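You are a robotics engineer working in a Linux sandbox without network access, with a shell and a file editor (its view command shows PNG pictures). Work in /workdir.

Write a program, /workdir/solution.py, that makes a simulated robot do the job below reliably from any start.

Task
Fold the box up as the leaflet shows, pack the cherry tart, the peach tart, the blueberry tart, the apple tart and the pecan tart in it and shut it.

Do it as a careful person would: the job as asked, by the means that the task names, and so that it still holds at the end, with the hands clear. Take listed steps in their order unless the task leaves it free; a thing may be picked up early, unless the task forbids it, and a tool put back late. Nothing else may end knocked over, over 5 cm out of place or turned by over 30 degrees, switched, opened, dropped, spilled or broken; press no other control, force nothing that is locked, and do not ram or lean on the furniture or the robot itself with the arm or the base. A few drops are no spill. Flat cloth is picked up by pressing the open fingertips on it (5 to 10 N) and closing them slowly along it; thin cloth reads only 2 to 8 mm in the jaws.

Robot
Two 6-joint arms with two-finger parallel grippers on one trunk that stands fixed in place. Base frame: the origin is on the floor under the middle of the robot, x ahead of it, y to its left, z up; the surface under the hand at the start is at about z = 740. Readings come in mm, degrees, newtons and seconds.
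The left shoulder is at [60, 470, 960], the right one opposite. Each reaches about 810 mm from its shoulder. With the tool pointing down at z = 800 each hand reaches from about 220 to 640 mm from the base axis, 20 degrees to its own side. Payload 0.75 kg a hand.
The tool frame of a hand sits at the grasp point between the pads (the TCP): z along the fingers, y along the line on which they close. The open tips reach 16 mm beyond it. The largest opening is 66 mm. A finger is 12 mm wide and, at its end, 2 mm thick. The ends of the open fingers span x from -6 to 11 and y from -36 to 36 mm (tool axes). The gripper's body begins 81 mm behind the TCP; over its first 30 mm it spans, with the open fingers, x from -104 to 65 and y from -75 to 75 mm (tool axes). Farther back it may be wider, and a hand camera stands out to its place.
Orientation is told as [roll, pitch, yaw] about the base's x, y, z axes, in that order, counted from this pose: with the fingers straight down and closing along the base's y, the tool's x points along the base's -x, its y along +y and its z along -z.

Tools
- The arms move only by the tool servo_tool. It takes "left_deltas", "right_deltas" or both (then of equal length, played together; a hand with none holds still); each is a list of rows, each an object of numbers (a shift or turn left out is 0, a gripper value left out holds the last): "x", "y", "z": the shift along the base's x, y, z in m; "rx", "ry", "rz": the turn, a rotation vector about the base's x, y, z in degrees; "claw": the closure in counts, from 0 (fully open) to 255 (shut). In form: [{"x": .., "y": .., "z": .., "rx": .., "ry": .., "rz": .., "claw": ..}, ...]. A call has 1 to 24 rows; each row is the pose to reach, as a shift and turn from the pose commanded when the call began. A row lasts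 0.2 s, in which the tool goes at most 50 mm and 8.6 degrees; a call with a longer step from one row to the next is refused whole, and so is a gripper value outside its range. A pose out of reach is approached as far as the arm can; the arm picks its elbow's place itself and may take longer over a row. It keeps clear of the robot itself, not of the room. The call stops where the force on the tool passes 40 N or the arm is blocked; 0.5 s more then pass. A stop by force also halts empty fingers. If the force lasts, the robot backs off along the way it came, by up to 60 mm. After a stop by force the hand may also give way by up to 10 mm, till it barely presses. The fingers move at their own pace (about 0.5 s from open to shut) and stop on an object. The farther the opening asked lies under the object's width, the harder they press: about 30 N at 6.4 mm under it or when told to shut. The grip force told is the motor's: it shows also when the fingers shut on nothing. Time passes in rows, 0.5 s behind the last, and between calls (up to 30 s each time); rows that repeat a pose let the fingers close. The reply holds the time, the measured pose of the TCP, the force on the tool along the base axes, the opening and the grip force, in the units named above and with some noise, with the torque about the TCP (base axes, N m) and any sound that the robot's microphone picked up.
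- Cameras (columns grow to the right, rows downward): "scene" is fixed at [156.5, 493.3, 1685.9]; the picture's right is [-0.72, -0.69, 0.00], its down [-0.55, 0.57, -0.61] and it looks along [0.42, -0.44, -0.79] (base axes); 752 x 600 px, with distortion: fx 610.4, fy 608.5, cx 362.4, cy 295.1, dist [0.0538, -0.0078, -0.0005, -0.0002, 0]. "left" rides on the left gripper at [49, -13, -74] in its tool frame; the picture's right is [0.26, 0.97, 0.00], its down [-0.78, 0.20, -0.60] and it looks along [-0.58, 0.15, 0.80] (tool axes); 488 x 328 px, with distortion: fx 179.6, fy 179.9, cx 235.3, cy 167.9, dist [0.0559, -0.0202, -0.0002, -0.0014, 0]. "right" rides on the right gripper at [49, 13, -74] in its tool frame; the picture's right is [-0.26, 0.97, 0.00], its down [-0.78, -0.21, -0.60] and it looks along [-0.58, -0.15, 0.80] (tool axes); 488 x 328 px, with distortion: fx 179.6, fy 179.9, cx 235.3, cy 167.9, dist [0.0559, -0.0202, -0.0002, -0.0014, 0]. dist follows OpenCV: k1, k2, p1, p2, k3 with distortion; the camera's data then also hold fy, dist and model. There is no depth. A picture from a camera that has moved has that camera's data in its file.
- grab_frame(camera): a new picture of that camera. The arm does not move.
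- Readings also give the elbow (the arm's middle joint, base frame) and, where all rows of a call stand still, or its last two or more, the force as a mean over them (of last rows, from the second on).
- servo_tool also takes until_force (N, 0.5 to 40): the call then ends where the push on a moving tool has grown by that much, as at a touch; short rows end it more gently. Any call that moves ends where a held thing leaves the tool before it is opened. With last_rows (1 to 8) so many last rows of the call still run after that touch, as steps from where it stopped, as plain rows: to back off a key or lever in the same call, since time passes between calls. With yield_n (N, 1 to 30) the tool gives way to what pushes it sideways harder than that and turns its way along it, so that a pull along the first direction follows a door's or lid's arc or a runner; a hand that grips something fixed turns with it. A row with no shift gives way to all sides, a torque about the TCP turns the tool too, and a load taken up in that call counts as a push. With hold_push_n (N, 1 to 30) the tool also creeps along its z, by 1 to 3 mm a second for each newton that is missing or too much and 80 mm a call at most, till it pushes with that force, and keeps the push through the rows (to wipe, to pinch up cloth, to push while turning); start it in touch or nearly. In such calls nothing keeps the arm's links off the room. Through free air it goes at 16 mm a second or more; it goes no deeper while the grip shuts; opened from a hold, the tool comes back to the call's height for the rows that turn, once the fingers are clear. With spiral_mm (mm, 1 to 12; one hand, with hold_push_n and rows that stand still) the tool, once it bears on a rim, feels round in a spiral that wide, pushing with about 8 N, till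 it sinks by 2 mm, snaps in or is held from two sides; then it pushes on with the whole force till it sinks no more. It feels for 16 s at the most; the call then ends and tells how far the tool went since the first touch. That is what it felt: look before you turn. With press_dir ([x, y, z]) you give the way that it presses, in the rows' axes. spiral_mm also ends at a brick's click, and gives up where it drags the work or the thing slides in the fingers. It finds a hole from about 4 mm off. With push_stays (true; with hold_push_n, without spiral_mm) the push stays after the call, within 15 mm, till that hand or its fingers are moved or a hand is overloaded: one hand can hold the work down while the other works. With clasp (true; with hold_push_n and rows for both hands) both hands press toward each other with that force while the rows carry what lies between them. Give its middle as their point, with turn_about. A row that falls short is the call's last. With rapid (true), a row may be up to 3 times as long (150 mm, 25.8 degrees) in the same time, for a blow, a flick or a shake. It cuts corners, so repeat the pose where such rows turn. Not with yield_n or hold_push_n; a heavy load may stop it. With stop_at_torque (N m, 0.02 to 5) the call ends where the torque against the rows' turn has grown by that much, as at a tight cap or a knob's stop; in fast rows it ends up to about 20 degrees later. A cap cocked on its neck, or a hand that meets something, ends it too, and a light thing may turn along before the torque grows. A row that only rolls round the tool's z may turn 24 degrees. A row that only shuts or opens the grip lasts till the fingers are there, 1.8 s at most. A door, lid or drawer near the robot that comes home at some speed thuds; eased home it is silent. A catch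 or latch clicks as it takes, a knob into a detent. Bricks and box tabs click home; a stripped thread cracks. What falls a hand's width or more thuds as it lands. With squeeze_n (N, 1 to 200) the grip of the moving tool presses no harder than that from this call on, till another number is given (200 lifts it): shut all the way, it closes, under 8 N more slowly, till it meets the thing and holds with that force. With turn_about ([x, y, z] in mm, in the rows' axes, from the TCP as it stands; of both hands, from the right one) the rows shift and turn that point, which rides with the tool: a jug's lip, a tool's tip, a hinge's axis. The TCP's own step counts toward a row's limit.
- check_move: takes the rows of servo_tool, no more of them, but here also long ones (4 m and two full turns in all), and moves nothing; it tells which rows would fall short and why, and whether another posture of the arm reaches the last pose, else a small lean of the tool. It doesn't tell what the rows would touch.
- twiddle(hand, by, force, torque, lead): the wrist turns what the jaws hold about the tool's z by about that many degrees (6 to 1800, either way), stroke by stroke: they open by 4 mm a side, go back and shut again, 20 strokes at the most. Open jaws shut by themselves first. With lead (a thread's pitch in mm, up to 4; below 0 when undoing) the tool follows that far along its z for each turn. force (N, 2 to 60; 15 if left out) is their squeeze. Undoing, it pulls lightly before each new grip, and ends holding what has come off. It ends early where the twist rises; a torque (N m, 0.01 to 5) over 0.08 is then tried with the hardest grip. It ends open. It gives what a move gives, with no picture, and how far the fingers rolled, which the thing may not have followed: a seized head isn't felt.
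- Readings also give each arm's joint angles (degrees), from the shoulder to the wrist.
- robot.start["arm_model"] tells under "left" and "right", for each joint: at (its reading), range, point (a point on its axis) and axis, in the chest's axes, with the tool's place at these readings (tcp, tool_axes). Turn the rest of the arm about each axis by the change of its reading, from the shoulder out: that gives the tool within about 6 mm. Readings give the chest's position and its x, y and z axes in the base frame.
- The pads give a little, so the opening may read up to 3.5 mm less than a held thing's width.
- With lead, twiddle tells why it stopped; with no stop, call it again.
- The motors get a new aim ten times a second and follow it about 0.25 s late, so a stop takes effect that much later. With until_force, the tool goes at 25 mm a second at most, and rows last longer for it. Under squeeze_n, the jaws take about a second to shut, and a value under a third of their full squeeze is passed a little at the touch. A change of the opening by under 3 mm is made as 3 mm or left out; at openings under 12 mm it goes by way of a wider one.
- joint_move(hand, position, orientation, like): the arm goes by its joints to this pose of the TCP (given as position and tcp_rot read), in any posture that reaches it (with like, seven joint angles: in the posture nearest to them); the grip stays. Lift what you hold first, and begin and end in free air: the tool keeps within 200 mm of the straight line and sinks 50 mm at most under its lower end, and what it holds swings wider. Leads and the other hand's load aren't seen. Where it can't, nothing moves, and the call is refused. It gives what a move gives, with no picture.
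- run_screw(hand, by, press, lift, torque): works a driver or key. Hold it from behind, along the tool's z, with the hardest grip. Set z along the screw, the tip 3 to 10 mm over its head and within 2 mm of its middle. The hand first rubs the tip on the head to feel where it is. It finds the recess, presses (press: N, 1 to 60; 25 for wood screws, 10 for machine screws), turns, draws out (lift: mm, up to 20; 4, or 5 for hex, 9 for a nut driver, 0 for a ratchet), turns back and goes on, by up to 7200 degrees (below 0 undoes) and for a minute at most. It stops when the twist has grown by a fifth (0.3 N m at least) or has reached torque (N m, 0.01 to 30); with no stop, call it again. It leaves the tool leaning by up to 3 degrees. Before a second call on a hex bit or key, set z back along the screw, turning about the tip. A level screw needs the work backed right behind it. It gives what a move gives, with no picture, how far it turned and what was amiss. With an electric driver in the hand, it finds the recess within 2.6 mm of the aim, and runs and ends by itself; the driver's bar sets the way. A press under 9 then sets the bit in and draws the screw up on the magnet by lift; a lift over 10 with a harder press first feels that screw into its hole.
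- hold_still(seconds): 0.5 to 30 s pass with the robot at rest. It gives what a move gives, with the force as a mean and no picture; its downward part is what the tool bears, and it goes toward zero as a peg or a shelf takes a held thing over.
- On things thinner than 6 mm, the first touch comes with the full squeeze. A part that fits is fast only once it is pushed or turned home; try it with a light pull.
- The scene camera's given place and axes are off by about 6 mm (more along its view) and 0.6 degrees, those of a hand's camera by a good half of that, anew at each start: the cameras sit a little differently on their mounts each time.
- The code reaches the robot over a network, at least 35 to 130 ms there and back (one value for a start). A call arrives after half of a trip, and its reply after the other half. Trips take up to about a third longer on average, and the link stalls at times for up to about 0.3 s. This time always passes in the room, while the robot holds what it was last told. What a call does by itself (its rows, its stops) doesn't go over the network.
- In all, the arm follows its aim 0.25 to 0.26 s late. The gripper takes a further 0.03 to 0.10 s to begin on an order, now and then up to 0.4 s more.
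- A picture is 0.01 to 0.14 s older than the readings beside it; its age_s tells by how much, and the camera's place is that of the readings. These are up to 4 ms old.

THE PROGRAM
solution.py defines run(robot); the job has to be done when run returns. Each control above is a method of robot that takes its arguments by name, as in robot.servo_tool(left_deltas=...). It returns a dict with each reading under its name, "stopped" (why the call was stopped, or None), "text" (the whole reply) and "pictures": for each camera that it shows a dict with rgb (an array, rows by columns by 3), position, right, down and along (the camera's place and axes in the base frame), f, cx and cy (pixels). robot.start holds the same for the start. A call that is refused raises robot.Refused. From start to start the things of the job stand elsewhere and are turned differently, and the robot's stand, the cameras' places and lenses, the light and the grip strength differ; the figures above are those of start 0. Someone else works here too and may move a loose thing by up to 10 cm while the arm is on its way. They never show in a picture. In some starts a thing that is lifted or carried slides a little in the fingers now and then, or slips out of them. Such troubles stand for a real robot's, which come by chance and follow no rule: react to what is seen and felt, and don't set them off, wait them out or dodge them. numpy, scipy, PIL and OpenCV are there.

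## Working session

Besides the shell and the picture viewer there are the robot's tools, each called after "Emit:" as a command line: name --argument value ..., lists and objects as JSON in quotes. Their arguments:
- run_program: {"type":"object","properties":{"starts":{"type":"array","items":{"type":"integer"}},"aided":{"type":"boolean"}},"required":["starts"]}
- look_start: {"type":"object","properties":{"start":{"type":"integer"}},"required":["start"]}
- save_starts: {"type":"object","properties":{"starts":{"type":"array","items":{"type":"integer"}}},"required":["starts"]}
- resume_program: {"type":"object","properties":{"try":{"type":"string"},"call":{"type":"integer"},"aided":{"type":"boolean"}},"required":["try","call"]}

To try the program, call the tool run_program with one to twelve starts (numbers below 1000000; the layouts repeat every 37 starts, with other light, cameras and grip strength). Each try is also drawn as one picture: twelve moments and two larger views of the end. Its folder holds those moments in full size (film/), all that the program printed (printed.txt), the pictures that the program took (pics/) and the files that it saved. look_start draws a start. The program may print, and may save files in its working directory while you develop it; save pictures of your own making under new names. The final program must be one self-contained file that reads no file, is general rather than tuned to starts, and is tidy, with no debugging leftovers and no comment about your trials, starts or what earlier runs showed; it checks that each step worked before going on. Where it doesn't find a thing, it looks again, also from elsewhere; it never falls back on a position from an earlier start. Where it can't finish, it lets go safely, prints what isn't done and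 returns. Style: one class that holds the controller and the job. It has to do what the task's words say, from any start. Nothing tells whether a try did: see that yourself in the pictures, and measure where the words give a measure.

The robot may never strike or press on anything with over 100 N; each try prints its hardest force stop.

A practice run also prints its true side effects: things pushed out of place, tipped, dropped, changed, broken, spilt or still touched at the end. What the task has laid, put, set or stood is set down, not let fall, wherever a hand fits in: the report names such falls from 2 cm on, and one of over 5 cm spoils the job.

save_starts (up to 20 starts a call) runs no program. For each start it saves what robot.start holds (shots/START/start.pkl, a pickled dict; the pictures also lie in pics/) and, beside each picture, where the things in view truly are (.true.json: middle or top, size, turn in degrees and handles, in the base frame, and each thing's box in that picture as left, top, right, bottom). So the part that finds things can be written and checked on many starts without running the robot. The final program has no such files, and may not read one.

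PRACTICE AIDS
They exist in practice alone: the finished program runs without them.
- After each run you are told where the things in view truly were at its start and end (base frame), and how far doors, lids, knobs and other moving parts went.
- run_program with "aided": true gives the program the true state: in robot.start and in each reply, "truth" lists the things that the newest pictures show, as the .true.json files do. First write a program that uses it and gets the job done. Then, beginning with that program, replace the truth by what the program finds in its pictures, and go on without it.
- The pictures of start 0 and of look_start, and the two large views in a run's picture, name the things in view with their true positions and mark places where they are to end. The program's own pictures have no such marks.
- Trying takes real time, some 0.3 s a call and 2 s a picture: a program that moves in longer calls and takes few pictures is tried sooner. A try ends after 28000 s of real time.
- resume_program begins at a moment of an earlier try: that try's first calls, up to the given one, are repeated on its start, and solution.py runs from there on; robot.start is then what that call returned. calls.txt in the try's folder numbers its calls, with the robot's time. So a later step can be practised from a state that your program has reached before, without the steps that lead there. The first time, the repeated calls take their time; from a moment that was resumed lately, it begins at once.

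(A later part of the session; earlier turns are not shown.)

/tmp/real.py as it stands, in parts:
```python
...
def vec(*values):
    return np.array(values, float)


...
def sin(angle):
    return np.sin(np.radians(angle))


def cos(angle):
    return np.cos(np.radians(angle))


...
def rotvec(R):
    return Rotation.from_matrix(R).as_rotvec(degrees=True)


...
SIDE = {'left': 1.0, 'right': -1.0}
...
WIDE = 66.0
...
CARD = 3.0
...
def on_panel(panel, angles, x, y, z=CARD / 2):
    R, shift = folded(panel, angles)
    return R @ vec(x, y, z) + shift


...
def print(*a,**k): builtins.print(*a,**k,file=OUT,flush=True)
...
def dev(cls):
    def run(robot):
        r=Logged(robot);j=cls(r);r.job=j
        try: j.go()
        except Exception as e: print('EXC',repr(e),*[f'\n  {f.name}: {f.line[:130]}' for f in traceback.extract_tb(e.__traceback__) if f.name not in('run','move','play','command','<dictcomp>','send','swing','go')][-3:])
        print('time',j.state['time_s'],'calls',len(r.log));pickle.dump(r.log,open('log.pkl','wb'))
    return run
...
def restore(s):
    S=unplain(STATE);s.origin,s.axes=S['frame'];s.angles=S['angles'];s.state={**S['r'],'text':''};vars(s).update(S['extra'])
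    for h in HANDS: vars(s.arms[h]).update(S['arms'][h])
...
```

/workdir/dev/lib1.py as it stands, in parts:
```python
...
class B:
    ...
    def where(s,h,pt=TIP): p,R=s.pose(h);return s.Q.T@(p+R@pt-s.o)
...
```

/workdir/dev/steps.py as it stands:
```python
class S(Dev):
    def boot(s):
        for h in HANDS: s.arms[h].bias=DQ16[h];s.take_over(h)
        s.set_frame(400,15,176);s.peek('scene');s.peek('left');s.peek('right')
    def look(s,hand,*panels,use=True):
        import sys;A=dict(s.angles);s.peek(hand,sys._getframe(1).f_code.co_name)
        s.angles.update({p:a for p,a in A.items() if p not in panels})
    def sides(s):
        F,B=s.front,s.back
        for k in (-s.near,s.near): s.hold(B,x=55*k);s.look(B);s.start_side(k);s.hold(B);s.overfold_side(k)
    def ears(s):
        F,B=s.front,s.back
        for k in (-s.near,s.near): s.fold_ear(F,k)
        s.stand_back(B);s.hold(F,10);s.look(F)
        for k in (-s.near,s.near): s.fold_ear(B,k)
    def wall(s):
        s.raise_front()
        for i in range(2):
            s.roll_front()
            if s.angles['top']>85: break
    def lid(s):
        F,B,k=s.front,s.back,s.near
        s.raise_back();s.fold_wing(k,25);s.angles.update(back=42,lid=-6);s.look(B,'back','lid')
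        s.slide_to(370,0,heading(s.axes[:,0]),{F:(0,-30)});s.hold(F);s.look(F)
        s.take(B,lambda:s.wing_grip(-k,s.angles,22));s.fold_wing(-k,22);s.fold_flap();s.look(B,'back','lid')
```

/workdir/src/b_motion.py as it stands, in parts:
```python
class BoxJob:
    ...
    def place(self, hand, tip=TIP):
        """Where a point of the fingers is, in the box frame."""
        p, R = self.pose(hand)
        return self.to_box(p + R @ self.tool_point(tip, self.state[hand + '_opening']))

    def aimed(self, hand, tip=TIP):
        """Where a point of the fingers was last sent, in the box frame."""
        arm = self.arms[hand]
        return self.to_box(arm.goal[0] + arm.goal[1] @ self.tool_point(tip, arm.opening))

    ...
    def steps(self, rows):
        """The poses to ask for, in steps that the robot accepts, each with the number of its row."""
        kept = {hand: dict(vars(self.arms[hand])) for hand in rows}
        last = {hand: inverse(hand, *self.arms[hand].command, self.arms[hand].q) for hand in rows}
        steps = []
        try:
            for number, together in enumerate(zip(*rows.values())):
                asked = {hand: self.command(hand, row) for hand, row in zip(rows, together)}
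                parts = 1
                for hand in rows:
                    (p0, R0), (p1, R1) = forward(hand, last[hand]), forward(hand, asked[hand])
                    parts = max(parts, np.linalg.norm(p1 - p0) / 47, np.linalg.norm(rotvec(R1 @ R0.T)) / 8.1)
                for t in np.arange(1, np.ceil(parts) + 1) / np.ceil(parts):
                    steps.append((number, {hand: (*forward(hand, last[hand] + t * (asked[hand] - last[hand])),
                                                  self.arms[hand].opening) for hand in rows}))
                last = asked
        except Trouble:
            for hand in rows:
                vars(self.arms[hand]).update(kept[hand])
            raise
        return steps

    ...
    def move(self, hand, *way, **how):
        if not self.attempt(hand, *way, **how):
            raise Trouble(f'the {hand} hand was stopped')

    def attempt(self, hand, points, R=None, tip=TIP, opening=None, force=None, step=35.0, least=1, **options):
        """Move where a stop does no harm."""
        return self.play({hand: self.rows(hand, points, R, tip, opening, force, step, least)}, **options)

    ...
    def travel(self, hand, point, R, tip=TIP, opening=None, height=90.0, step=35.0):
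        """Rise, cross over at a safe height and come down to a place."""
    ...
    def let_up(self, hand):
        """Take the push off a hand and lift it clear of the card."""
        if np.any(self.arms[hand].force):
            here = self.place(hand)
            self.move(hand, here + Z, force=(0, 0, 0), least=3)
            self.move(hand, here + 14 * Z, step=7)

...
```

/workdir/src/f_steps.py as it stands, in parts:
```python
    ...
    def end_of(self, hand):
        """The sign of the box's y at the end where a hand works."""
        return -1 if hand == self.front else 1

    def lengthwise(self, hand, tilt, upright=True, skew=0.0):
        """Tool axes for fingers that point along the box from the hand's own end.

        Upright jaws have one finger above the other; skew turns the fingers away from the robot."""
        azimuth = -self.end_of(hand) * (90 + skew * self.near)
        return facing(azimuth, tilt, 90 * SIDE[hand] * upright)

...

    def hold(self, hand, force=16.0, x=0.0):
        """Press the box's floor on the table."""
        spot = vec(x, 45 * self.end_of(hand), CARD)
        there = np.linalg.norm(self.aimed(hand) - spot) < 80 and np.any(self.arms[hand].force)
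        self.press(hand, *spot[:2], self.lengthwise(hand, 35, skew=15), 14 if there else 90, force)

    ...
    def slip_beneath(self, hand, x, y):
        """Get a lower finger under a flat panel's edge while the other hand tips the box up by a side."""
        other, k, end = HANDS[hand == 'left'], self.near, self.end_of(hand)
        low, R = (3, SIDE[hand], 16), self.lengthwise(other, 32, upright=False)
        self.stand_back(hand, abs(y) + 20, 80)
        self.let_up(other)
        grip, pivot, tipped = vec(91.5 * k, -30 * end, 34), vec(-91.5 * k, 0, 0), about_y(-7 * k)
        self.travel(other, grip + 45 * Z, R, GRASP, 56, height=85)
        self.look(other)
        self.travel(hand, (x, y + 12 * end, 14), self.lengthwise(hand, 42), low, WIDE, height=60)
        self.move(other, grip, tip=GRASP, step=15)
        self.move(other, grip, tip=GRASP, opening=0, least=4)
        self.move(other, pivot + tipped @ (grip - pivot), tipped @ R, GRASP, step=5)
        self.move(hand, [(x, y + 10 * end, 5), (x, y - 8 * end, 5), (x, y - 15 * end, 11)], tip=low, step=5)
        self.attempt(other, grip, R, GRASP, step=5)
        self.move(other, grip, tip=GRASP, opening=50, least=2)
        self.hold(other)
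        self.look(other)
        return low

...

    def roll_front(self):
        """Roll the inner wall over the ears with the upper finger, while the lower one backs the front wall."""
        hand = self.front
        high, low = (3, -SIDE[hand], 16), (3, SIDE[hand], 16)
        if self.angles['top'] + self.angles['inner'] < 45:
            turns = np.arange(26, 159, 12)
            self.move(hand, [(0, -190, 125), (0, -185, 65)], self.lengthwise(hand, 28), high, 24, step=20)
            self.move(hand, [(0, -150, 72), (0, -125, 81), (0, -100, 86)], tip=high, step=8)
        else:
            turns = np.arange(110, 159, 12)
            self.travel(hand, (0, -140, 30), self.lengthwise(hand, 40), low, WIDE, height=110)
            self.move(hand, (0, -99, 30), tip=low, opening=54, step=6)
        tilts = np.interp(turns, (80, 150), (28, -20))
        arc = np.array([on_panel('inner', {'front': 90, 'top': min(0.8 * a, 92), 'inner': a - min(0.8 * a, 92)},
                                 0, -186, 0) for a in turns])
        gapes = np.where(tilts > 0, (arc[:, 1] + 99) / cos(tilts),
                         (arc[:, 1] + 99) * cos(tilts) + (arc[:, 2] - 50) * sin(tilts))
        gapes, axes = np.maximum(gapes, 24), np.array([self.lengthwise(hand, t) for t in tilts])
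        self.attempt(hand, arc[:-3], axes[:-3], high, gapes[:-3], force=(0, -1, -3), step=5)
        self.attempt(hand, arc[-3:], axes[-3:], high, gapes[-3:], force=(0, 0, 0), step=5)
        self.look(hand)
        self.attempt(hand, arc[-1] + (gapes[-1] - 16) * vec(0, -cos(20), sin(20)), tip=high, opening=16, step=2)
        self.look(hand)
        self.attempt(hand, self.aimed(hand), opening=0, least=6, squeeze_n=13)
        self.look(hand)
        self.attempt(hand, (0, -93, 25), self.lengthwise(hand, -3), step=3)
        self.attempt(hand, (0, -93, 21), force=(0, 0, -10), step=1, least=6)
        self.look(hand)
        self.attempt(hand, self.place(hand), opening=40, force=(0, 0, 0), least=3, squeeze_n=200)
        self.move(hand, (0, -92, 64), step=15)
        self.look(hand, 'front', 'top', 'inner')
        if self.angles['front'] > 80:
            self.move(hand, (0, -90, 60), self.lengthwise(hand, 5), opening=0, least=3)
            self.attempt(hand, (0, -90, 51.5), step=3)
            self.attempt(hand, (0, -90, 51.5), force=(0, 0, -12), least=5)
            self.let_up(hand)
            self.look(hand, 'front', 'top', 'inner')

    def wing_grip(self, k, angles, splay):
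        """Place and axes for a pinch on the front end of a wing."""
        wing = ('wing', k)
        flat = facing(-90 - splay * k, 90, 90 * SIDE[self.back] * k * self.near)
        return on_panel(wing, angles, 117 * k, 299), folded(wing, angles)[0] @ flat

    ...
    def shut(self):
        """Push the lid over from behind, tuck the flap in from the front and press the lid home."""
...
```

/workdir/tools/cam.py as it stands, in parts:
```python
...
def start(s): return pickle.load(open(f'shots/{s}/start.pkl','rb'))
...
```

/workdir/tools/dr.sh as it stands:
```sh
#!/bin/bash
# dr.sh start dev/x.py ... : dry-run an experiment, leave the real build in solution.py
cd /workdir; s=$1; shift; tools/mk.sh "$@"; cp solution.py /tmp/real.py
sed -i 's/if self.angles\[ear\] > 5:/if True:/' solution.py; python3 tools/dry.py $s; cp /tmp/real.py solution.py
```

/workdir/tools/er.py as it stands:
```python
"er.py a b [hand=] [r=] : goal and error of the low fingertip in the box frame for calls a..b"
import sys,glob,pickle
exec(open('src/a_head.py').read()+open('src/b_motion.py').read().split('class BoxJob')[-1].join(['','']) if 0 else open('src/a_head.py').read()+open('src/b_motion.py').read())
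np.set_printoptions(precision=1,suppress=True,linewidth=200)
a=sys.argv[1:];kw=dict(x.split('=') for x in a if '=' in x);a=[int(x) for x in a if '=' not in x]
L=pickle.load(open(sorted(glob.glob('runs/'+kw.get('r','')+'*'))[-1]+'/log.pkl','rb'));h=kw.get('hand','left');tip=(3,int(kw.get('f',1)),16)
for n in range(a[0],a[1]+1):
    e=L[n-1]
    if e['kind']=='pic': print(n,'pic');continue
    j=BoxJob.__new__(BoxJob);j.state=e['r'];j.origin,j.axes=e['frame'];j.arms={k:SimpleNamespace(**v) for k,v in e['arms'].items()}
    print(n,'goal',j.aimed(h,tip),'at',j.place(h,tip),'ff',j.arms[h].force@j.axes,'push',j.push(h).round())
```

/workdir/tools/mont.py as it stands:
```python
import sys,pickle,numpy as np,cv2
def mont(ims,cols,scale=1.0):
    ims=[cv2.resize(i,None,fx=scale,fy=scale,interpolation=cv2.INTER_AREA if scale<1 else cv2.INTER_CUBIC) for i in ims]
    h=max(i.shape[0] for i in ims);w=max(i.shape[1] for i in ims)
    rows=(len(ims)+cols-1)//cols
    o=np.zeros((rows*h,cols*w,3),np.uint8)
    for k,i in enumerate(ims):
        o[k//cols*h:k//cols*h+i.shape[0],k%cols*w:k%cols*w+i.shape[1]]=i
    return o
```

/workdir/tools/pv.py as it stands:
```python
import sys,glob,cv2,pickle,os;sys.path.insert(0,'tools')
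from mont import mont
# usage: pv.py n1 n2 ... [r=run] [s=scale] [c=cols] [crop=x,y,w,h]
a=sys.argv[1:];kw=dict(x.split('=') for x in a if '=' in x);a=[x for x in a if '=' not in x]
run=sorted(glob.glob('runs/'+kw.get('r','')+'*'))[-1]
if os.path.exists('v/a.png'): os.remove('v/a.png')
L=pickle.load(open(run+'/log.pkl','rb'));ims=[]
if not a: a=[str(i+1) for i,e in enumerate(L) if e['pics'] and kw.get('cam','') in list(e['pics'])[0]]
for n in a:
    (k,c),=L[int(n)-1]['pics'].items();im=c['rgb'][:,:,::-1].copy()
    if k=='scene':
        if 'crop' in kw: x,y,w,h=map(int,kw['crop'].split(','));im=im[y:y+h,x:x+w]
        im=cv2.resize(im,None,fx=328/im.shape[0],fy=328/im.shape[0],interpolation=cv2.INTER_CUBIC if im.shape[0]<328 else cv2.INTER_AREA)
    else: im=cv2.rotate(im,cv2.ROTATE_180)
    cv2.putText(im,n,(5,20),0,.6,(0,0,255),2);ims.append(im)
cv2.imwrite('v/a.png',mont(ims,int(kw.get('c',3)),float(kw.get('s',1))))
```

```bash
cd /workdir; cat $(ls -d runs/*|tail -1)/out.txt | cut -c1-170
```

```text
[1 s ] (51.5 0.2 0.0) 
[2 l ] (0.0 0.0 0.0) 
[3 r ] (0.0 0.0 0.0) 
[19 r go] (6.0 -0.4 -3.4) 
[25 r sides] (0.0 0.1 -0.0) 
[40 l lift_ear] (-0.1 1.0 -0.6) FE-=15
[54 l start_side] (0.0 0.0 0.0) S-=16 FE-=10
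[66 l overfold_side] (1.2 -0.1 0.6) S-=74 FE-=10
[69 l overfold_side] (4.0 -0.2 1.2) inner=1 S-=148 FE-=-33 BE-=-32
[71 l overfold_side] (0.0 0.0 0.0) inner=1 S-=88 FE-=-4 BE-=-15 BE+=1
[77 r sides] (0.9 0.9 -0.0) inner=1 S-=88 FE-=-4 BE-=-15 BE+=1
[93 l lift_ear] (-0.2 0.6 0.3) inner=1 S-=88 BE-=-15 FE+=12 BE+=1
[107 l start_side] (-0.4 0.4 0.1) inner=1 S-=88 BE-=-15 S+=16 FE+=11 BE+=1
[119 l overfold_side] (-1.1 0.7 -0.6) inner=1 S-=88 BE-=-15 S+=74 FE+=12 BE+=1
[122 l overfold_side] (-2.9 1.4 -1.5) inner=1 S-=88 BE-=-15 S+=152 FE+=-49 BE+=-48
[124 l overfold_side] (0.0 0.0 0.0) inner=1 S-=88 BE-=-15 S+=90 FE+=-17 BE+=-25
[130 l fold_ear] (0.2 0.2 -0.2) inner=1 S-=84 FE-=151 BE-=-15 S+=90 BE+=-25
[132 l fold_ear] (0.0 0.0 0.0) inner=1 S-=84 FE-=88 BE-=-15 S+=90 BE+=-25
[138 l fold_ear] (0.0 0.0 0.0) inner=1 S-=84 FE-=88 BE-=-15 S+=86 FE+=148
[140 l fold_ear] (0.0 0.0 0.0) inner=1 S-=84 FE-=88 BE-=-15 S+=86 FE+=86
[150 l ears] (0.0 0.2 0.0) inner=1 S-=84 FE-=88 S+=86 FE+=86
[156 r fold_ear] (-0.2 0.0 0.0) inner=1 S-=84 FE-=88 BE-=146 S+=86 FE+=86
[158 r fold_ear] (0.0 0.0 0.0) inner=1 S-=83 FE-=88 BE-=85 S+=86 FE+=86
[164 r fold_ear] (0.0 0.0 0.0) inner=1 S-=83 FE-=88 S+=86 FE+=86 BE+=152
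[166 r fold_ear] (0.0 0.0 0.0) inner=1 S-=83 FE-=88 S+=86 FE+=86 BE+=89
[174 r slip_beneath] (0.0 0.0 0.0) inner=1 S-=83 FE-=88 BE-=85 S+=86 FE+=86
[188 r slip_beneath] (-0.1 5.8 -1.4) front=10 top=5 inner=4 S-=83 BE-=85 S+=90 FE+=86 BE+=88
[191 l raise_front] (0.0 0.2 0.0) front=90 top=6 inner=5 S-=83 FE-=90 BE-=85 S+=89 BE+=88
[197 l roll_front] (0.3 -0.1 -0.2) front=89 top=98 inner=46 S-=90 FE-=90 BE-=85 FE+=90 BE+=88
[199 l roll_front] (0.5 -0.2 0.2) front=89 top=96 inner=63 S-=90 FE-=90 BE-=85 FE+=90 BE+=88
[201 l roll_front] (0.5 -0.7 0.3) front=89 top=96 inner=63 S-=90 FE-=90 BE-=85 FE+=90 BE+=88
[204 l roll_front] (0.2 -0.0 0.0) front=89 top=96 inner=63 S-=90 FE-=90 BE-=85 FE+=90 BE+=88
[207 l roll_front] (-0.0 -0.5 0.1) front=51 top=56 inner=35 S-=88 FE-=88 BE-=85 FE+=87 BE+=88
[214 l roll_front] (0.3 0.5 0.1) front=84 top=22 inner=109 S-=89 FE-=89 BE-=85 FE+=95 BE+=88
[216 l roll_front] (3.6 -4.2 0.4) front=83 top=24 inner=106 S-=88 FE-=89 BE-=85 FE+=94 BE+=88
[218 l roll_front] (0.0 0.0 0.0) front=82 top=28 inner=103 S-=89 FE-=89 BE-=85 FE+=94 BE+=88
[221 l roll_front] (1.0 -0.5 0.1) front=74 top=30 inner=94 S-=90 FE-=89 BE-=85 FE+=89 BE+=88
[224 l roll_front] (1.1 -2.5 1.3) tilt 7 front=63 top=29 inner=92 back=6 S-=89 FE-=88 BE-=85 FE+=88 BE+=88
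[232 l slip_beneath] (-0.1 -2.7 -1.2) front=51 top=40 inner=60 S+=91 FE+=88 BE+=88
[246 l slip_beneath] (-2.8 -1.9 0.5) front=45 top=49 inner=75 lid=4 S-=90 FE-=94 S+=91 FE+=93
[248 r raise_back] (0.0 0.0 0.0) front=45 top=49 inner=75 S-=90 FE-=99 S+=91 FE+=97
[250 r raise_back] (-0.0 -0.2 -0.0) front=45 top=49 inner=75 S-=90 FE-=100 S+=91 FE+=98
   !251 right hand out of reach, approached as far as the arm can: row 3 (row 3: the arm can't take that pose from this posture; short by 6.0 mm and 1.0 degrees)
EXC Trouble('the right hand was stopped') 
  lid: s.raise_back();s.fold_wing(k,25);s.angles.update(back=42,lid=-6);s.look(B,'back','lid') 
  raise_back: self.follow(hand, [self.wing_grip(k, {'back': 32 + 58 * t, 'lid': 18 - 15 * t}, 25) 
  follow: self.move(hand, [pose[0] for pose in poses], np.array([pose[1] for pose in poses]), GRASP, **how)
time 431.9 calls 251
```

```bash
cd /workdir; sed -i "s/'push',j.push(h).round())/'push',j.push(h).round(),'op',e['r'][h+'_opening'],round(j.arms[h].opening),'grip',e['r'][h+'_grasp_force'])/" tools/er.py; python3 tools/er.py 192 224 f=-1; echo; python3 tools/er.py 3 19 f=-1 r=039;python3 tools/pv.py 197 199 201 207 214 216 224 246 248 250 c=4 s=0.8
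```

```text
192 goal [   0.  -101.7  156. ] at [  -0.3 -102.1  154.4] ff [0. 0. 0.] push [ 5. -4.  3.] op 65.7 66 grip 0.0
193 goal [  -0. -185.   65.] at [  -0.6 -185.7   65.2] ff [0. 0. 0.] push [ 2.  0. -3.] op 23.8 24 grip 0.1
194 goal [   0. -100.   86.] at [  -1.  -102.5   84.5] ff [0. 0. 0.] push [-6.  6. -1.] op 23.7 24 grip 0.1
195 goal [ -0.  -59.3  31.9] at [ -2.5 -60.9  34.1] ff [ 0. -1. -3.] push [-6.  4. -6.] op 40.4 40 grip 0.5
196 goal [  0.  -75.1  17.4] at [ -2.4 -70.4  23.1] ff [-0. -0.  0.] push [-5.  4. -5.] op 34.5 34 grip 1.6
197 pic
198 goal [  0.  -91.6  23.5] at [ -1.4 -81.5  26.4] ff [-0. -0.  0.] push [  9. -16.   3.] op 22.8 16 grip 21.1
199 pic
200 goal [ -0.8 -99.   26.2] at [ -1.4 -81.3  26.4] ff [-0. -0.  0.] push [  8. -15.   5.] op 22.8 0 grip 12.8
201 pic
202 goal [ -0. -93.  25.] at [ -2.3 -83.1  32.5] ff [-0. -0.  0.] push [ 4. -5. -2.] op 15.9 0 grip 12.6
203 goal [ -0. -93.  21.] at [ -2.8 -83.1  31.6] ff [  0.   0. -10.] push [ -1.   0. -24.] op 15.9 0 grip 12.5
204 pic
205 goal [ -3.  -71.1  30.8] at [ -2.6 -68.4  34.1] ff [0. 0. 0.] push [-1. -3.  3.] op 39.9 40 grip 0.3
206 goal [  0. -72.  63.] at [ -0.2 -72.   63.6] ff [0. 0. 0.] push [ 2. -1.  4.] op 39.6 40 grip 0.1
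207 pic
208 goal [ -0.1 -71.6 109. ] at [  0.3 -70.9 108.9] ff [0. 0. 0.] push [0. 1. 2.] op 39.6 40 grip 0.2
209 goal [  0.  -89.4 152.4] at [ -0.7 -90.4 151.4] ff [0. 0. 0.] push [ 6. -4.  3.] op 65.7 66 grip 0.1
210 goal [ -0.  -89.4  72.4] at [ -1.  -90.3  74.8] ff [0. 0. 0.] push [ 1. -1. -2.] op 65.7 66 grip 0.1
211 goal [  0.  -57.6  64.7] at [ -2.8 -63.4  65.2] ff [0. 0. 0.] push [-10.  16. -10.] op 57.3 54 grip 11.7
212 goal [  0.  -59.3  31.9] at [ -2.6 -62.2  28.5] ff [-0. -1. -3.] push [-3.  5. -2.] op 43.6 40 grip 12.5
213 goal [ -0.  -75.1  17.4] at [ -1.7 -67.3  17.2] ff [0. 0. 0.] push [-3.  2.  1.] op 42.0 34 grip 19.8
214 pic
215 goal [ -0.  -91.6  23.5] at [  2.2 -72.6  17.2] ff [0. 0. 0.] push [  8. -18.   6.] op 42.2 16 grip 19.6
216 pic
217 goal [ -4.2 -94.9  26.2] at [ -1.8 -68.3  17.3] ff [0. 0. 0.] push [  7. -15.   6.] op 42.6 0 grip 14.0
218 pic
219 goal [  0. -93.  25.] at [ -1.  -66.7  27.5] ff [0. 0. 0.] push [  7. -10.   0.] op 43.9 0 grip 13.9
220 goal [  0. -93.  21.] at [ -0.8 -67.4  23.7] ff [  0.   0. -10.] push [  2.  -6. -12.] op 43.2 0 grip 11.5
221 pic
222 goal [ -1.9 -68.5  23.3] at [ -1.3 -66.8  22.4] ff [0. 0. 0.] push [-4.  6.  0.] op 42.6 40 grip 10.3
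223 goal [  0. -72.  63.] at [  1.7 -71.9  49.7] ff [0. 0. 0.] push [  9. -10.  13.] op 43.9 40 grip 13.7
224 pic

3 goal [   0. -100.   86.] at [  -1.2 -100.4   84.7] ff [0. 0. 0.] push [-5.  5. -1.] op 23.5 24 grip 0.1
4 goal [ -0.  -59.3  31.9] at [ -2.4 -60.4  35.5] ff [ 0. -1. -3.] push [-4.  4. -6.] op 40.7 40 grip 0.7
5 pic
6 goal [  0.  -75.1  17.4] at [ -2.1 -70.2  23.6] ff [0. 0. 0.] push [-3.  5. -6.] op 35.0 34 grip 2.8
7 pic
8 goal [ -0.  -80.4  19.4] at [ -1.8 -76.6  26.3] ff [0. 0. 0.] push [ 2. -4. -3.] op 28.6 28 grip 0.2
9 goal [ -1.8 -76.9  26.4] at [ -1.7 -76.2  26.5] ff [0. 0. 0.] push [ 2. -3. -2.] op 28.6 28 grip 0.2
10 goal [ -0.  -80.4  19.4] at [ -0.2 -77.5  20.2] ff [0. 0. 0.] push [ 1. -3. -6.] op 28.9 28 grip 0.8
11 pic
12 goal [  0.  -84.1  20.7] at [ -0.3 -78.2  19.9] ff [0. 0. 0.] push [  6. -11.   5.] op 27.3 24 grip 12.8
13 pic
14 goal [  0.  -87.9  22.1] at [  0.5 -81.   21.4] ff [0. 0. 0.] push [  4. -10.   5.] op 23.3 20 grip 12.2
15 pic
16 goal [  0.  -91.6  23.5] at [  0.4 -87.9  23.5] ff [0. 0. 0.] push [ 1. -5.  4.] op 17.0 16 grip 2.3
17 pic
18 goal [ -0.8 -91.4  23.5] at [ -0.3 -87.8  24.3] ff [0. 0. 0.] push [-0. -5.  4.] op 16.8 16 grip 2.5
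19 pic
```

View /workdir/v/a.png

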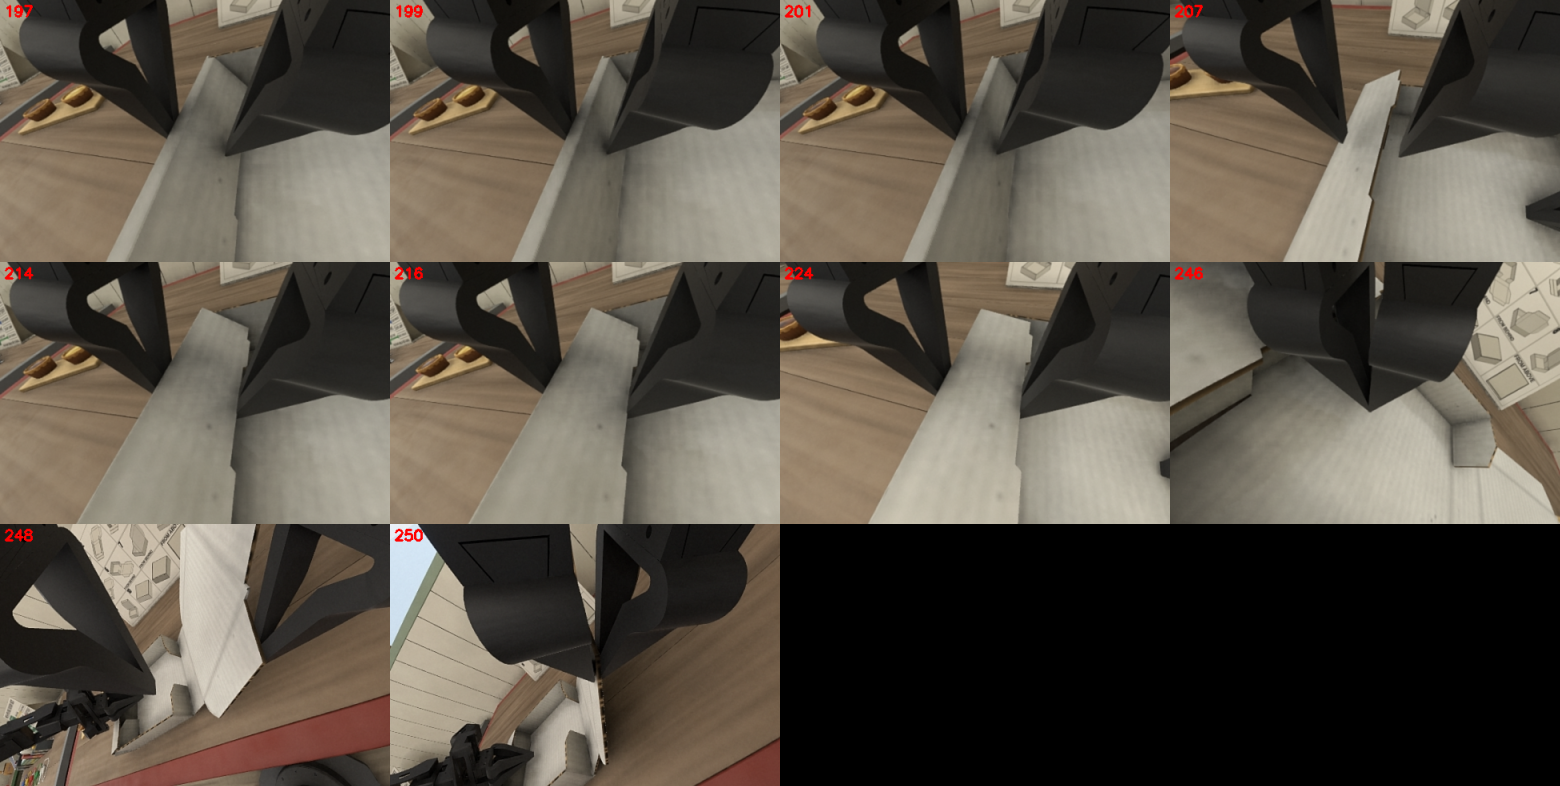

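```bash
cd /workdir; python3 - <<'E'
import pickle,numpy as np
np.set_printoptions(precision=1,suppress=True,linewidth=200)
L=pickle.load(open('/workdir/runs/049_start16/log.pkl','rb'))
for n in (247,249,251):
    e=L[n-1];print(n,e['r']['right_joint angles'],e['arms']['right']['q'],e['r']['right_position'],e['r']['right_force'],[ (t['name'],t.get('now')) for t in (L[n]['truth'] if n<251 else []) or [] if 'lid' in t['name'] or 'back' in t['name']])
s=pickle.load(open('shots/16/start.pkl','rb'));print([j['range'] for j in s['arm_model']['right']['joints']] if 'joints' in s['arm_model']['right'] else s['arm_model']['right'])
E
```

```text
247 [26.4, 3.4, 0.0, 134.1, 64.1, 42.9, -31.6] [ 26.5   3.5 133.9  64.   43.  -31.6] [305.7, -211.4, 886.8] [-1.1, -1.3, -4.7] [('box right lid wing', 0.6), ('box lid flap', 0.1)]
249 [40.2, -4.9, 0.0, 148.0, 121.8, 14.2, -77.8] [ 40.5  -4.9 148.1 123.3  13.9 -78.8] [301.5, -211.8, 885.1] [8.2, 3.2, -0.4] [('box right lid wing', 0.3), ('box lid flap', 0.1)]
251 [45.8, -6.5, 0.0, 143.3, 75.3, 5.5, -28.3] [ 70.   19.5  89.5 -25.8  66.2  69.1] [300.2, -196.7, 898.1] [0.9, -0.6, -1.8] []
{'at': [23.57, 3.77, 0.0, 87.12, 0.04, 89.68, 23.44], 'range': [[-175.0, 175.0], [-104.0, 70.0], [0.0, 0.0], [2.0, 178.0], [-175.0, 175.0], [-105.0, 126.0], [-175.0, 175.0]], 'point': [[60.0, -470.0, -48.1], [60.0, -470.0, 0.0], [60.0, -470.0, 0.0], [132.5, -438.3, 295.4], [315.8, -358.4, 292.3], [407.5, -318.4, 290.8], [406.5, -318.7, 186.0]], 'axis': [[0.0, 0.0, 1.0], [-0.3999, 0.9166, 0.0], [0.0, 0.0, 0.0], [-0.3999, 0.9166, 0.0], [0.9164, 0.3999, -0.0156], [-0.3999, 0.9166, 0.0007], [-0.0095, -0.0034, -0.9999]], 'slides': [False, False, False, False, False, False, False], 'tcp': [405.7, -319.1, 91.0], 'tool_axes': [[-1.0, -0.0015, 0.0088], [-0.0016, 1.0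, -0.0033], [-0.0088, -0.0034, -1.0]]}
```

```bash
cd /workdir
python3 - <<'E'
s=open('/workdir/src/b_motion.py').read()
s=s.replace("parts = max(parts, np.linalg.norm(p1 - p0) / 47, np.linalg.norm(rotvec(R1 @ R0.T)) / 8.1)","parts = max(parts, np.linalg.norm(p1 - p0) / 47, np.linalg.norm(rotvec(R1 @ R0.T)) / 8.1,\n                                np.abs(asked[hand] - last[hand]).max() / 8.1)")
open('/workdir/src/b_motion.py','w').write(s)
s=open('/workdir/src/f_steps.py').read()
a=s.index("    def roll_front(");b=s.index('    def wing_grip(')
s=s[:a]+'''    def roll_front(self):
        """Roll the inner wall over the ears with the upper finger, while the lower one backs the front wall."""
        hand = self.front
        high, low = (3, -SIDE[hand], 16), (3, SIDE[hand], 16)
        if self.angles['top'] + self.angles['inner'] < 45:
            turns = np.arange(26, 147, 12)
            self.move(hand, [(0, -190, 125), (0, -185, 65)], self.lengthwise(hand, 28), high, 24, step=20)
            self.move(hand, [(0, -150, 72), (0, -125, 81), (0, -100, 86)], tip=high, step=8)
        else:
            turns = np.arange(98, 147, 12)
            self.travel(hand, (0, -140, 28), self.lengthwise(hand, 58), low, WIDE, height=110)
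            self.move(hand, (0, -99, 30), tip=low, step=6)
        tilts = np.interp(turns, (90, 150), (28, -28))
        arc = np.array([on_panel('inner', {'front': 90, 'top': min(0.8 * a, 92), 'inner': a - min(0.8 * a, 92)},
                                 0, -188, 0) for a in turns])
        gapes = np.where(tilts > 0, (arc[:, 1] + 99) / cos(tilts),
                         (arc[:, 1] + 99) * cos(tilts) + (arc[:, 2] - 50) * sin(tilts))
        self.attempt(hand, arc, np.array([self.lengthwise(hand, t) for t in tilts]), high, np.maximum(gapes, 24),
                     force=(0, -1, -3), step=5)
        self.look(hand)
        # Jaws that lean back lift the wall as they close, so that its tabs slide over the floor.
        R, closing, foot = self.lengthwise(hand, -28), vec(0, -cos(28), sin(28)), vec(0, -73, 12)
        for _ in range(3):
            self.attempt(hand, foot, R, high, 42, force=(0, 0, 0), step=2.5, least=3)
            self.look(hand)
            self.attempt(hand, foot + 18 * closing, tip=high, opening=22, step=2, least=8, squeeze_n=25)
            self.look(hand)
            if self.state[hand + '_opening'] < 27:
                break
        self.attempt(hand, self.aimed(hand), opening=0, least=6, squeeze_n=13)
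        self.look(hand)
        self.attempt(hand, (0, -93, 25), self.lengthwise(hand, -3), step=3)
        self.attempt(hand, (0, -93, 21), force=(0, 0, -10), step=1, least=6)
        self.look(hand)
        self.attempt(hand, self.place(hand), opening=40, force=(0, 0, 0), least=3, squeeze_n=200)
        self.move(hand, (0, -92, 64), step=15)
        self.look(hand, 'front', 'top', 'inner')
        if self.angles['front'] > 80:
            self.move(hand, (0, -90, 60), self.lengthwise(hand, 5), opening=0, least=3)
            self.attempt(hand, (0, -90, 51.5), step=3)
            self.attempt(hand, (0, -90, 51.5), force=(0, 0, -12), least=5)
            self.let_up(hand)
            self.look(hand, 'front', 'top', 'inner')

'''+s[b:]
s=s.replace('''    def hold(self, hand, force=16.0, x=0.0):
        """Press the box's floor on the table."""
        spot = vec(x, 45 * self.end_of(hand), CARD)
''','''    def hold(self, hand, force=16.0, x=0.0, y=45.0):
        """Press the box's floor on the table."""
        spot = vec(x, y * self.end_of(hand), CARD)
''').replace("        self.hold(other)\n","        self.hold(other, y=60)\n")
open('/workdir/src/f_steps.py','w').write(s)
E
sed -i 's/w=6,/w=12,/' tools/dry.py; tools/dr.sh 16 dev/steps.py dev/f3.py
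cat > dev/f4.py <<'E'
class E(S):
    def go(s):
        s.restore();hand=s.front
        s.move(hand, [(0, -135, 85), (0, -160, 125)], tip=(3,1,16), step=12)
        s.angles.update(front=50, top=1, inner=1);s.hold(s.back,y=60)
        s.roll_front();s.lid();s.shut()
run=dev(E)
E
python3 tools/rs.py 049 191; tools/mk.sh dev/state.py dev/steps.py dev/f4.py
```

```text
63 {'zr': -4} let_up : self.move(hand, here + Z, force=(0, 0, 0), least=3)
81 {'zr': 3} let_up : self.move(hand, here + Z, force=(0, 0, 0), least=3)
112 {'wl': 11} start_side : self.move(hand, grips[0], R, GRASP, opening=0, step=5)
158 {'zr': 3} let_up : self.move(hand, here + Z, force=(0, 0, 0), least=3)
213 {'gap': 21} roll_front : self.attempt(hand, arc, np.array([self.lengthwise(hand, t) for t in tilts]), high, np.maxi
215 {'gap': 16} roll_front : self.attempt(hand, foot, R, high, 42, force=(0, 0, 0), step=2.5, least=3)
219 {'gap': 23} roll_front : self.attempt(hand, self.aimed(hand), opening=0, least=6, squeeze_n=13)
230 {'gap': 21} roll_front : self.attempt(hand, arc, np.array([self.lengthwise(hand, t) for t in tilts]), high, np.maxi
232 {'gap': 16} roll_front : self.attempt(hand, foot, R, high, 42, force=(0, 0, 0), step=2.5, least=3)
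236 {'gap': 23} roll_front : self.attempt(hand, self.aimed(hand), opening=0, least=6, squeeze_n=13)
244 {'zr': 4} let_up : self.move(hand, here + Z, force=(0, 0, 0), least=3)
295 {'wl': 10} press : self.travel(hand, (x, y, 14), R, opening=0, height=height)
297 {'wl': 9} press : self.move(hand, (x, y, CARD + 1), force=(0, 0, -force), least=4)
326 {'wl': 10} shut : self.travel(front, (0, -112, 25), self.lengthwise(front, 50), opening=0, height=110)
calls 366 time 621
049_start16 call 191
```

Emit:
resume_program --try "049_start16" --call 191 --aided true

```text
start 16: the program ran to its end; ended at 609 s after 146 calls; force stops 0; side effects: none; picture: runs/050_start16/film.png
truly, at the start (base frame, mm): box middle [349.0, 18.0, 741.0], turned 176.0 degrees; cherry tart middle [596.0, -591.0, 760.0], turned 21.0 degrees; box inside top [349.0, 17.0, 743.0], turned 176.0 degrees; peach tart middle [568.0, -506.0, 760.0], turned 61.0 degrees; blueberry tart middle [531.0, -424.0, 760.0], turned 101.0 degrees; apple tart middle [508.0, 412.0, 760.0], turned 141.0 degrees; pecan tart middle [471.0, 499.0, 760.0], turned -179.0 degrees; box front wall middle [357.0, 139.0, 741.0], turned to -0.0 degrees (shut 90.0, open 0.0); box wall top middle [359.0, 166.0, 741.0], turned to -0.0 degrees (shut 90.0, open 0.0); box inner wall middle [361.0, 193.0, 741.0], turned to 0.0 degrees (shut 90.0, open 0.0); box right front ear middle [242.0, 149.0, 741.0], turned to -0.0 degrees (shut 90.0, open 0.0); box right side middle [233.0, 26.0, 741.0], turned to 0.0 degrees (shut 90.0, open 0.0); box left front ear middle [472.0, 133.0, 741.0], turned to -0.0 degrees (shut 90.0, open 0.0); box left side middle [464.0, 10.0, 741.0], turned to 0.0 degrees (shut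 90.0, open 0.0); box back wall middle [340.0, -102.0, 741.0], turned to -0.0 degrees (shut 90.0, open 0.0); box lid flap middle [325.0, -328.0, 741.0], turned to 0.0 degrees (shut 90.0, open 0.0)
truly, at the end (base frame, mm): box middle [366.0, 33.0, 741.0], turned -177.0 degrees; cherry tart middle [596.0, -591.0, 760.0], turned 21.0 degrees; box inside top [366.0, 31.0, 743.0], turned -177.0 degrees; peach tart middle [568.0, -506.0, 760.0], turned 61.0 degrees; blueberry tart middle [531.0, -424.0, 760.0], turned 101.0 degrees; apple tart middle [508.0, 412.0, 760.0], turned 141.0 degrees; pecan tart middle [471.0, 499.0, 760.0], turned -179.0 degrees; box lid middle [377.0, -193.0, 791.0], turned to -9.3 degrees (shut 90.0, open 0.0); box inner wall middle [360.0, 171.0, 784.0], turned to 35.5 degrees (shut 90.0, open 0.0); box right lid wing middle [288.0, -195.0, 810.0], turned to 84.0 degrees (shut 90.0, open 0.0); box left lid wing middle [467.0, -186.0, 810.0], turned to 79.8 degrees (shut 90.0, open 0.0); box wall top middle [360.0, 177.0, 758.0], turned to 55.0 degrees (shut 90.0, open 0.0); box lid flap middle [382.0, -300.0, 821.0], turned to -13.6 degrees (shut 90.0, open 0.0); box back wall middle [372.0, -85.0, 753.0], turned to 27.1 degrees (shut 90.0, open 0.0); box front wall middle [361.0, 153.0, 748.0], turned to 16.5 degrees (shut 90.0, open 0.0); box left front ear middle [425.0, 130.0, 767.0], turned to 88.0 degrees (shut 90.0, open 0.0)
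truly, parts that move: box front wall turns from 90 (shut) to 0 (open) degrees: -0 at the start, -0 to 90.5 on the way, 16.5 at the end; box wall top turns from 90 (shut) to 0 (open) degrees: -0 at the start, -0 to 97.6 on the way, 55 at the end; box inner wall turns from 90 (shut) to 0 (open) degrees: 0 at the start, 0 to 64.9 on the way, 35.5 at the end; box right front ear turns from 90 (shut) to 0 (open) degrees: -0 at the start, -49.2 to 148.1 on the way, 86.4 at the end; box right side turns from 90 (shut) to 0 (open) degrees: 0 at the start, 0 to 151.7 on the way, 89 at the end; box left front ear turns from 90 (shut) to 0 (open) degrees: -0 at the start, -33.1 to 151 on the way, 88 at the end; box left side turns from 90 (shut) to 0 (open) degrees: 0 at the start, 0 to 147.6 on the way, 87.1 at the end; box back wall turns from 90 (shut) to 0 (open) degrees: -0 at the start, -0.7 to 32.9 on the way, 27.1 at the end
```

```bash
cd /workdir; cat $(ls -d runs/*|tail -1)/out.txt | sed -E 's/ (S|FE)[-+]=(8[5-9]|9[01])//g' | cut -c1-200
```

```text
[11 l roll_front] (0.2 0.8 -0.3) front=88 top=98 inner=47 BE-=85
[13 l roll_front] (0.0 0.0 0.0) front=88 top=98 inner=50 BE-=85
[15 l roll_front] (0.4 -0.2 -0.0) front=89 top=95 inner=65 BE-=85
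[17 l roll_front] (0.2 -0.2 0.2) front=89 top=95 inner=65 BE-=85
[20 l roll_front] (0.0 0.2 -0.0) front=89 top=95 inner=65 BE-=85
[23 l roll_front] (-0.0 -0.4 0.2) front=52 top=56 inner=36 BE-=85
[31 l slip_beneath] (10.7 11.3 2.1) front=51 top=56 inner=36 BE+=88
[45 l slip_beneath] (-2.8 -3.7 0.4) front=40 top=73 inner=51 lid=4 FE-=92
[47 r raise_back] (0.0 0.0 0.0) front=40 top=72 inner=52 FE-=98 FE+=96
[49 r raise_back] (0.0 0.0 0.0) front=39 top=72 inner=53 FE-=100 FE+=98
[53 r raise_back] (0.1 -0.2 -0.2) front=36 top=73 inner=54 FE-=105 FE+=105
#57 r  goal [ 60.1 184.5 184.5] err [ 2.2  0.5 -2. ] F [ 1 -1  0] op 3.1
[58 r fold_wing] (3.5 -10.8 -0.5) tilt 1 front=17 top=89 inner=60 flap=-28 FE-=95 FE+=95 W+=144
[62 r lid] (1.3 -0.0 -0.6) front=15 top=91 inner=60 FE-=93 BE-=85 FE+=93 BE+=89
[78 l lid] (1.1 -3.7 1.3) front=16 top=70 inner=44 BE-=85 BE+=88
[81 r take] (0.0 0.0 0.0) front=16 top=70 inner=44 flap=-14
#86 r  goal [-60.1 248.2 136.8] err [-2.6  7.7 -4.4] F [-3  2 -1] op 4.7
[87 r fold_wing] (2.0 0.8 -1.3) front=16 top=70 inner=44 lid=-19 flap=-17 W-=135
[94 r take] (1.1 0.0 -0.6) front=16 top=70 inner=45 flap=-14 BE-=85
#98 r  goal [ -0.  257.6 163.7] err [-1.  -1.1  1.6] F [4 4 1] op 0.0
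[99 r fold_flap] (0.0 0.0 0.0) front=16 top=70 inner=45 lid=-9 flap=-14
[103 r lid] (0.0 0.0 0.0) front=16 top=70 inner=45 flap=-14 BE-=85
[115 l shut] (-2.7 -15.2 0.2) front=19 top=95 inner=58 lid=-9 FE-=99 FE+=100 W+=84
[117 l shut] (-0.2 0.2 -0.0) front=18 top=95 inner=58 back=30 lid=-9 FE-=99 BE-=85 FE+=100 BE+=88
#118 r  goal [ 0.  51.9 99.2] err [ 0.1 -0.8 -0. ] F [4 4 2] op 0.0
[119 l shut] (0.1 0.1 -0.1) front=18 top=96 inner=58 back=30 FE-=99 BE-=85 FE+=100 BE+=88
#120 r  goal [-0.  37.3 79.7] err [-0.3 -0.7  1.5] F [4 3 3] op 0.0
[121 l shut] (0.0 0.0 0.0) front=18 top=96 inner=58 back=30 FE-=99 BE-=85 FE+=100 BE+=88
[124 l shut] (0.9 -15.7 0.3) front=16 top=55 inner=36 back=30 BE-=85 BE+=88
[128 r shut] (0.1 -0.1 0.1) front=16 top=55 inner=36 back=27 lid=-9 BE-=85 BE+=88
#129 l  goal [ -0.  -80.7  79.6] err [-0.2  0.3  0.1] F [ 3 -4  2] op 0.0
[130 l shut] (0.0 0.0 0.0) front=16 top=55 inner=36 back=27 lid=-9 BE-=85 BE+=88
#131 l  goal [ -0.  -84.8  56.1] err [-0.4 -0.2 -0.1] F [-1  0  2] op 0.0
[132 l shut] (0.0 0.0 0.0) front=16 top=55 inner=36 back=27 lid=-9 BE-=85 BE+=88
[134 l shut] (0.0 0.0 0.0) front=16 top=55 inner=36 back=27 lid=-9 BE-=85 BE+=88
[138 l shut] (0.0 0.0 0.0) front=16 top=55 inner=36 back=27 lid=-9 BE-=85 BE+=88
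[146 l shut] (0.0 0.0 0.0) front=16 top=55 inner=36 back=27 lid=-9 flap=-14 W-=80 W+=84
time 608.4 calls 146
```

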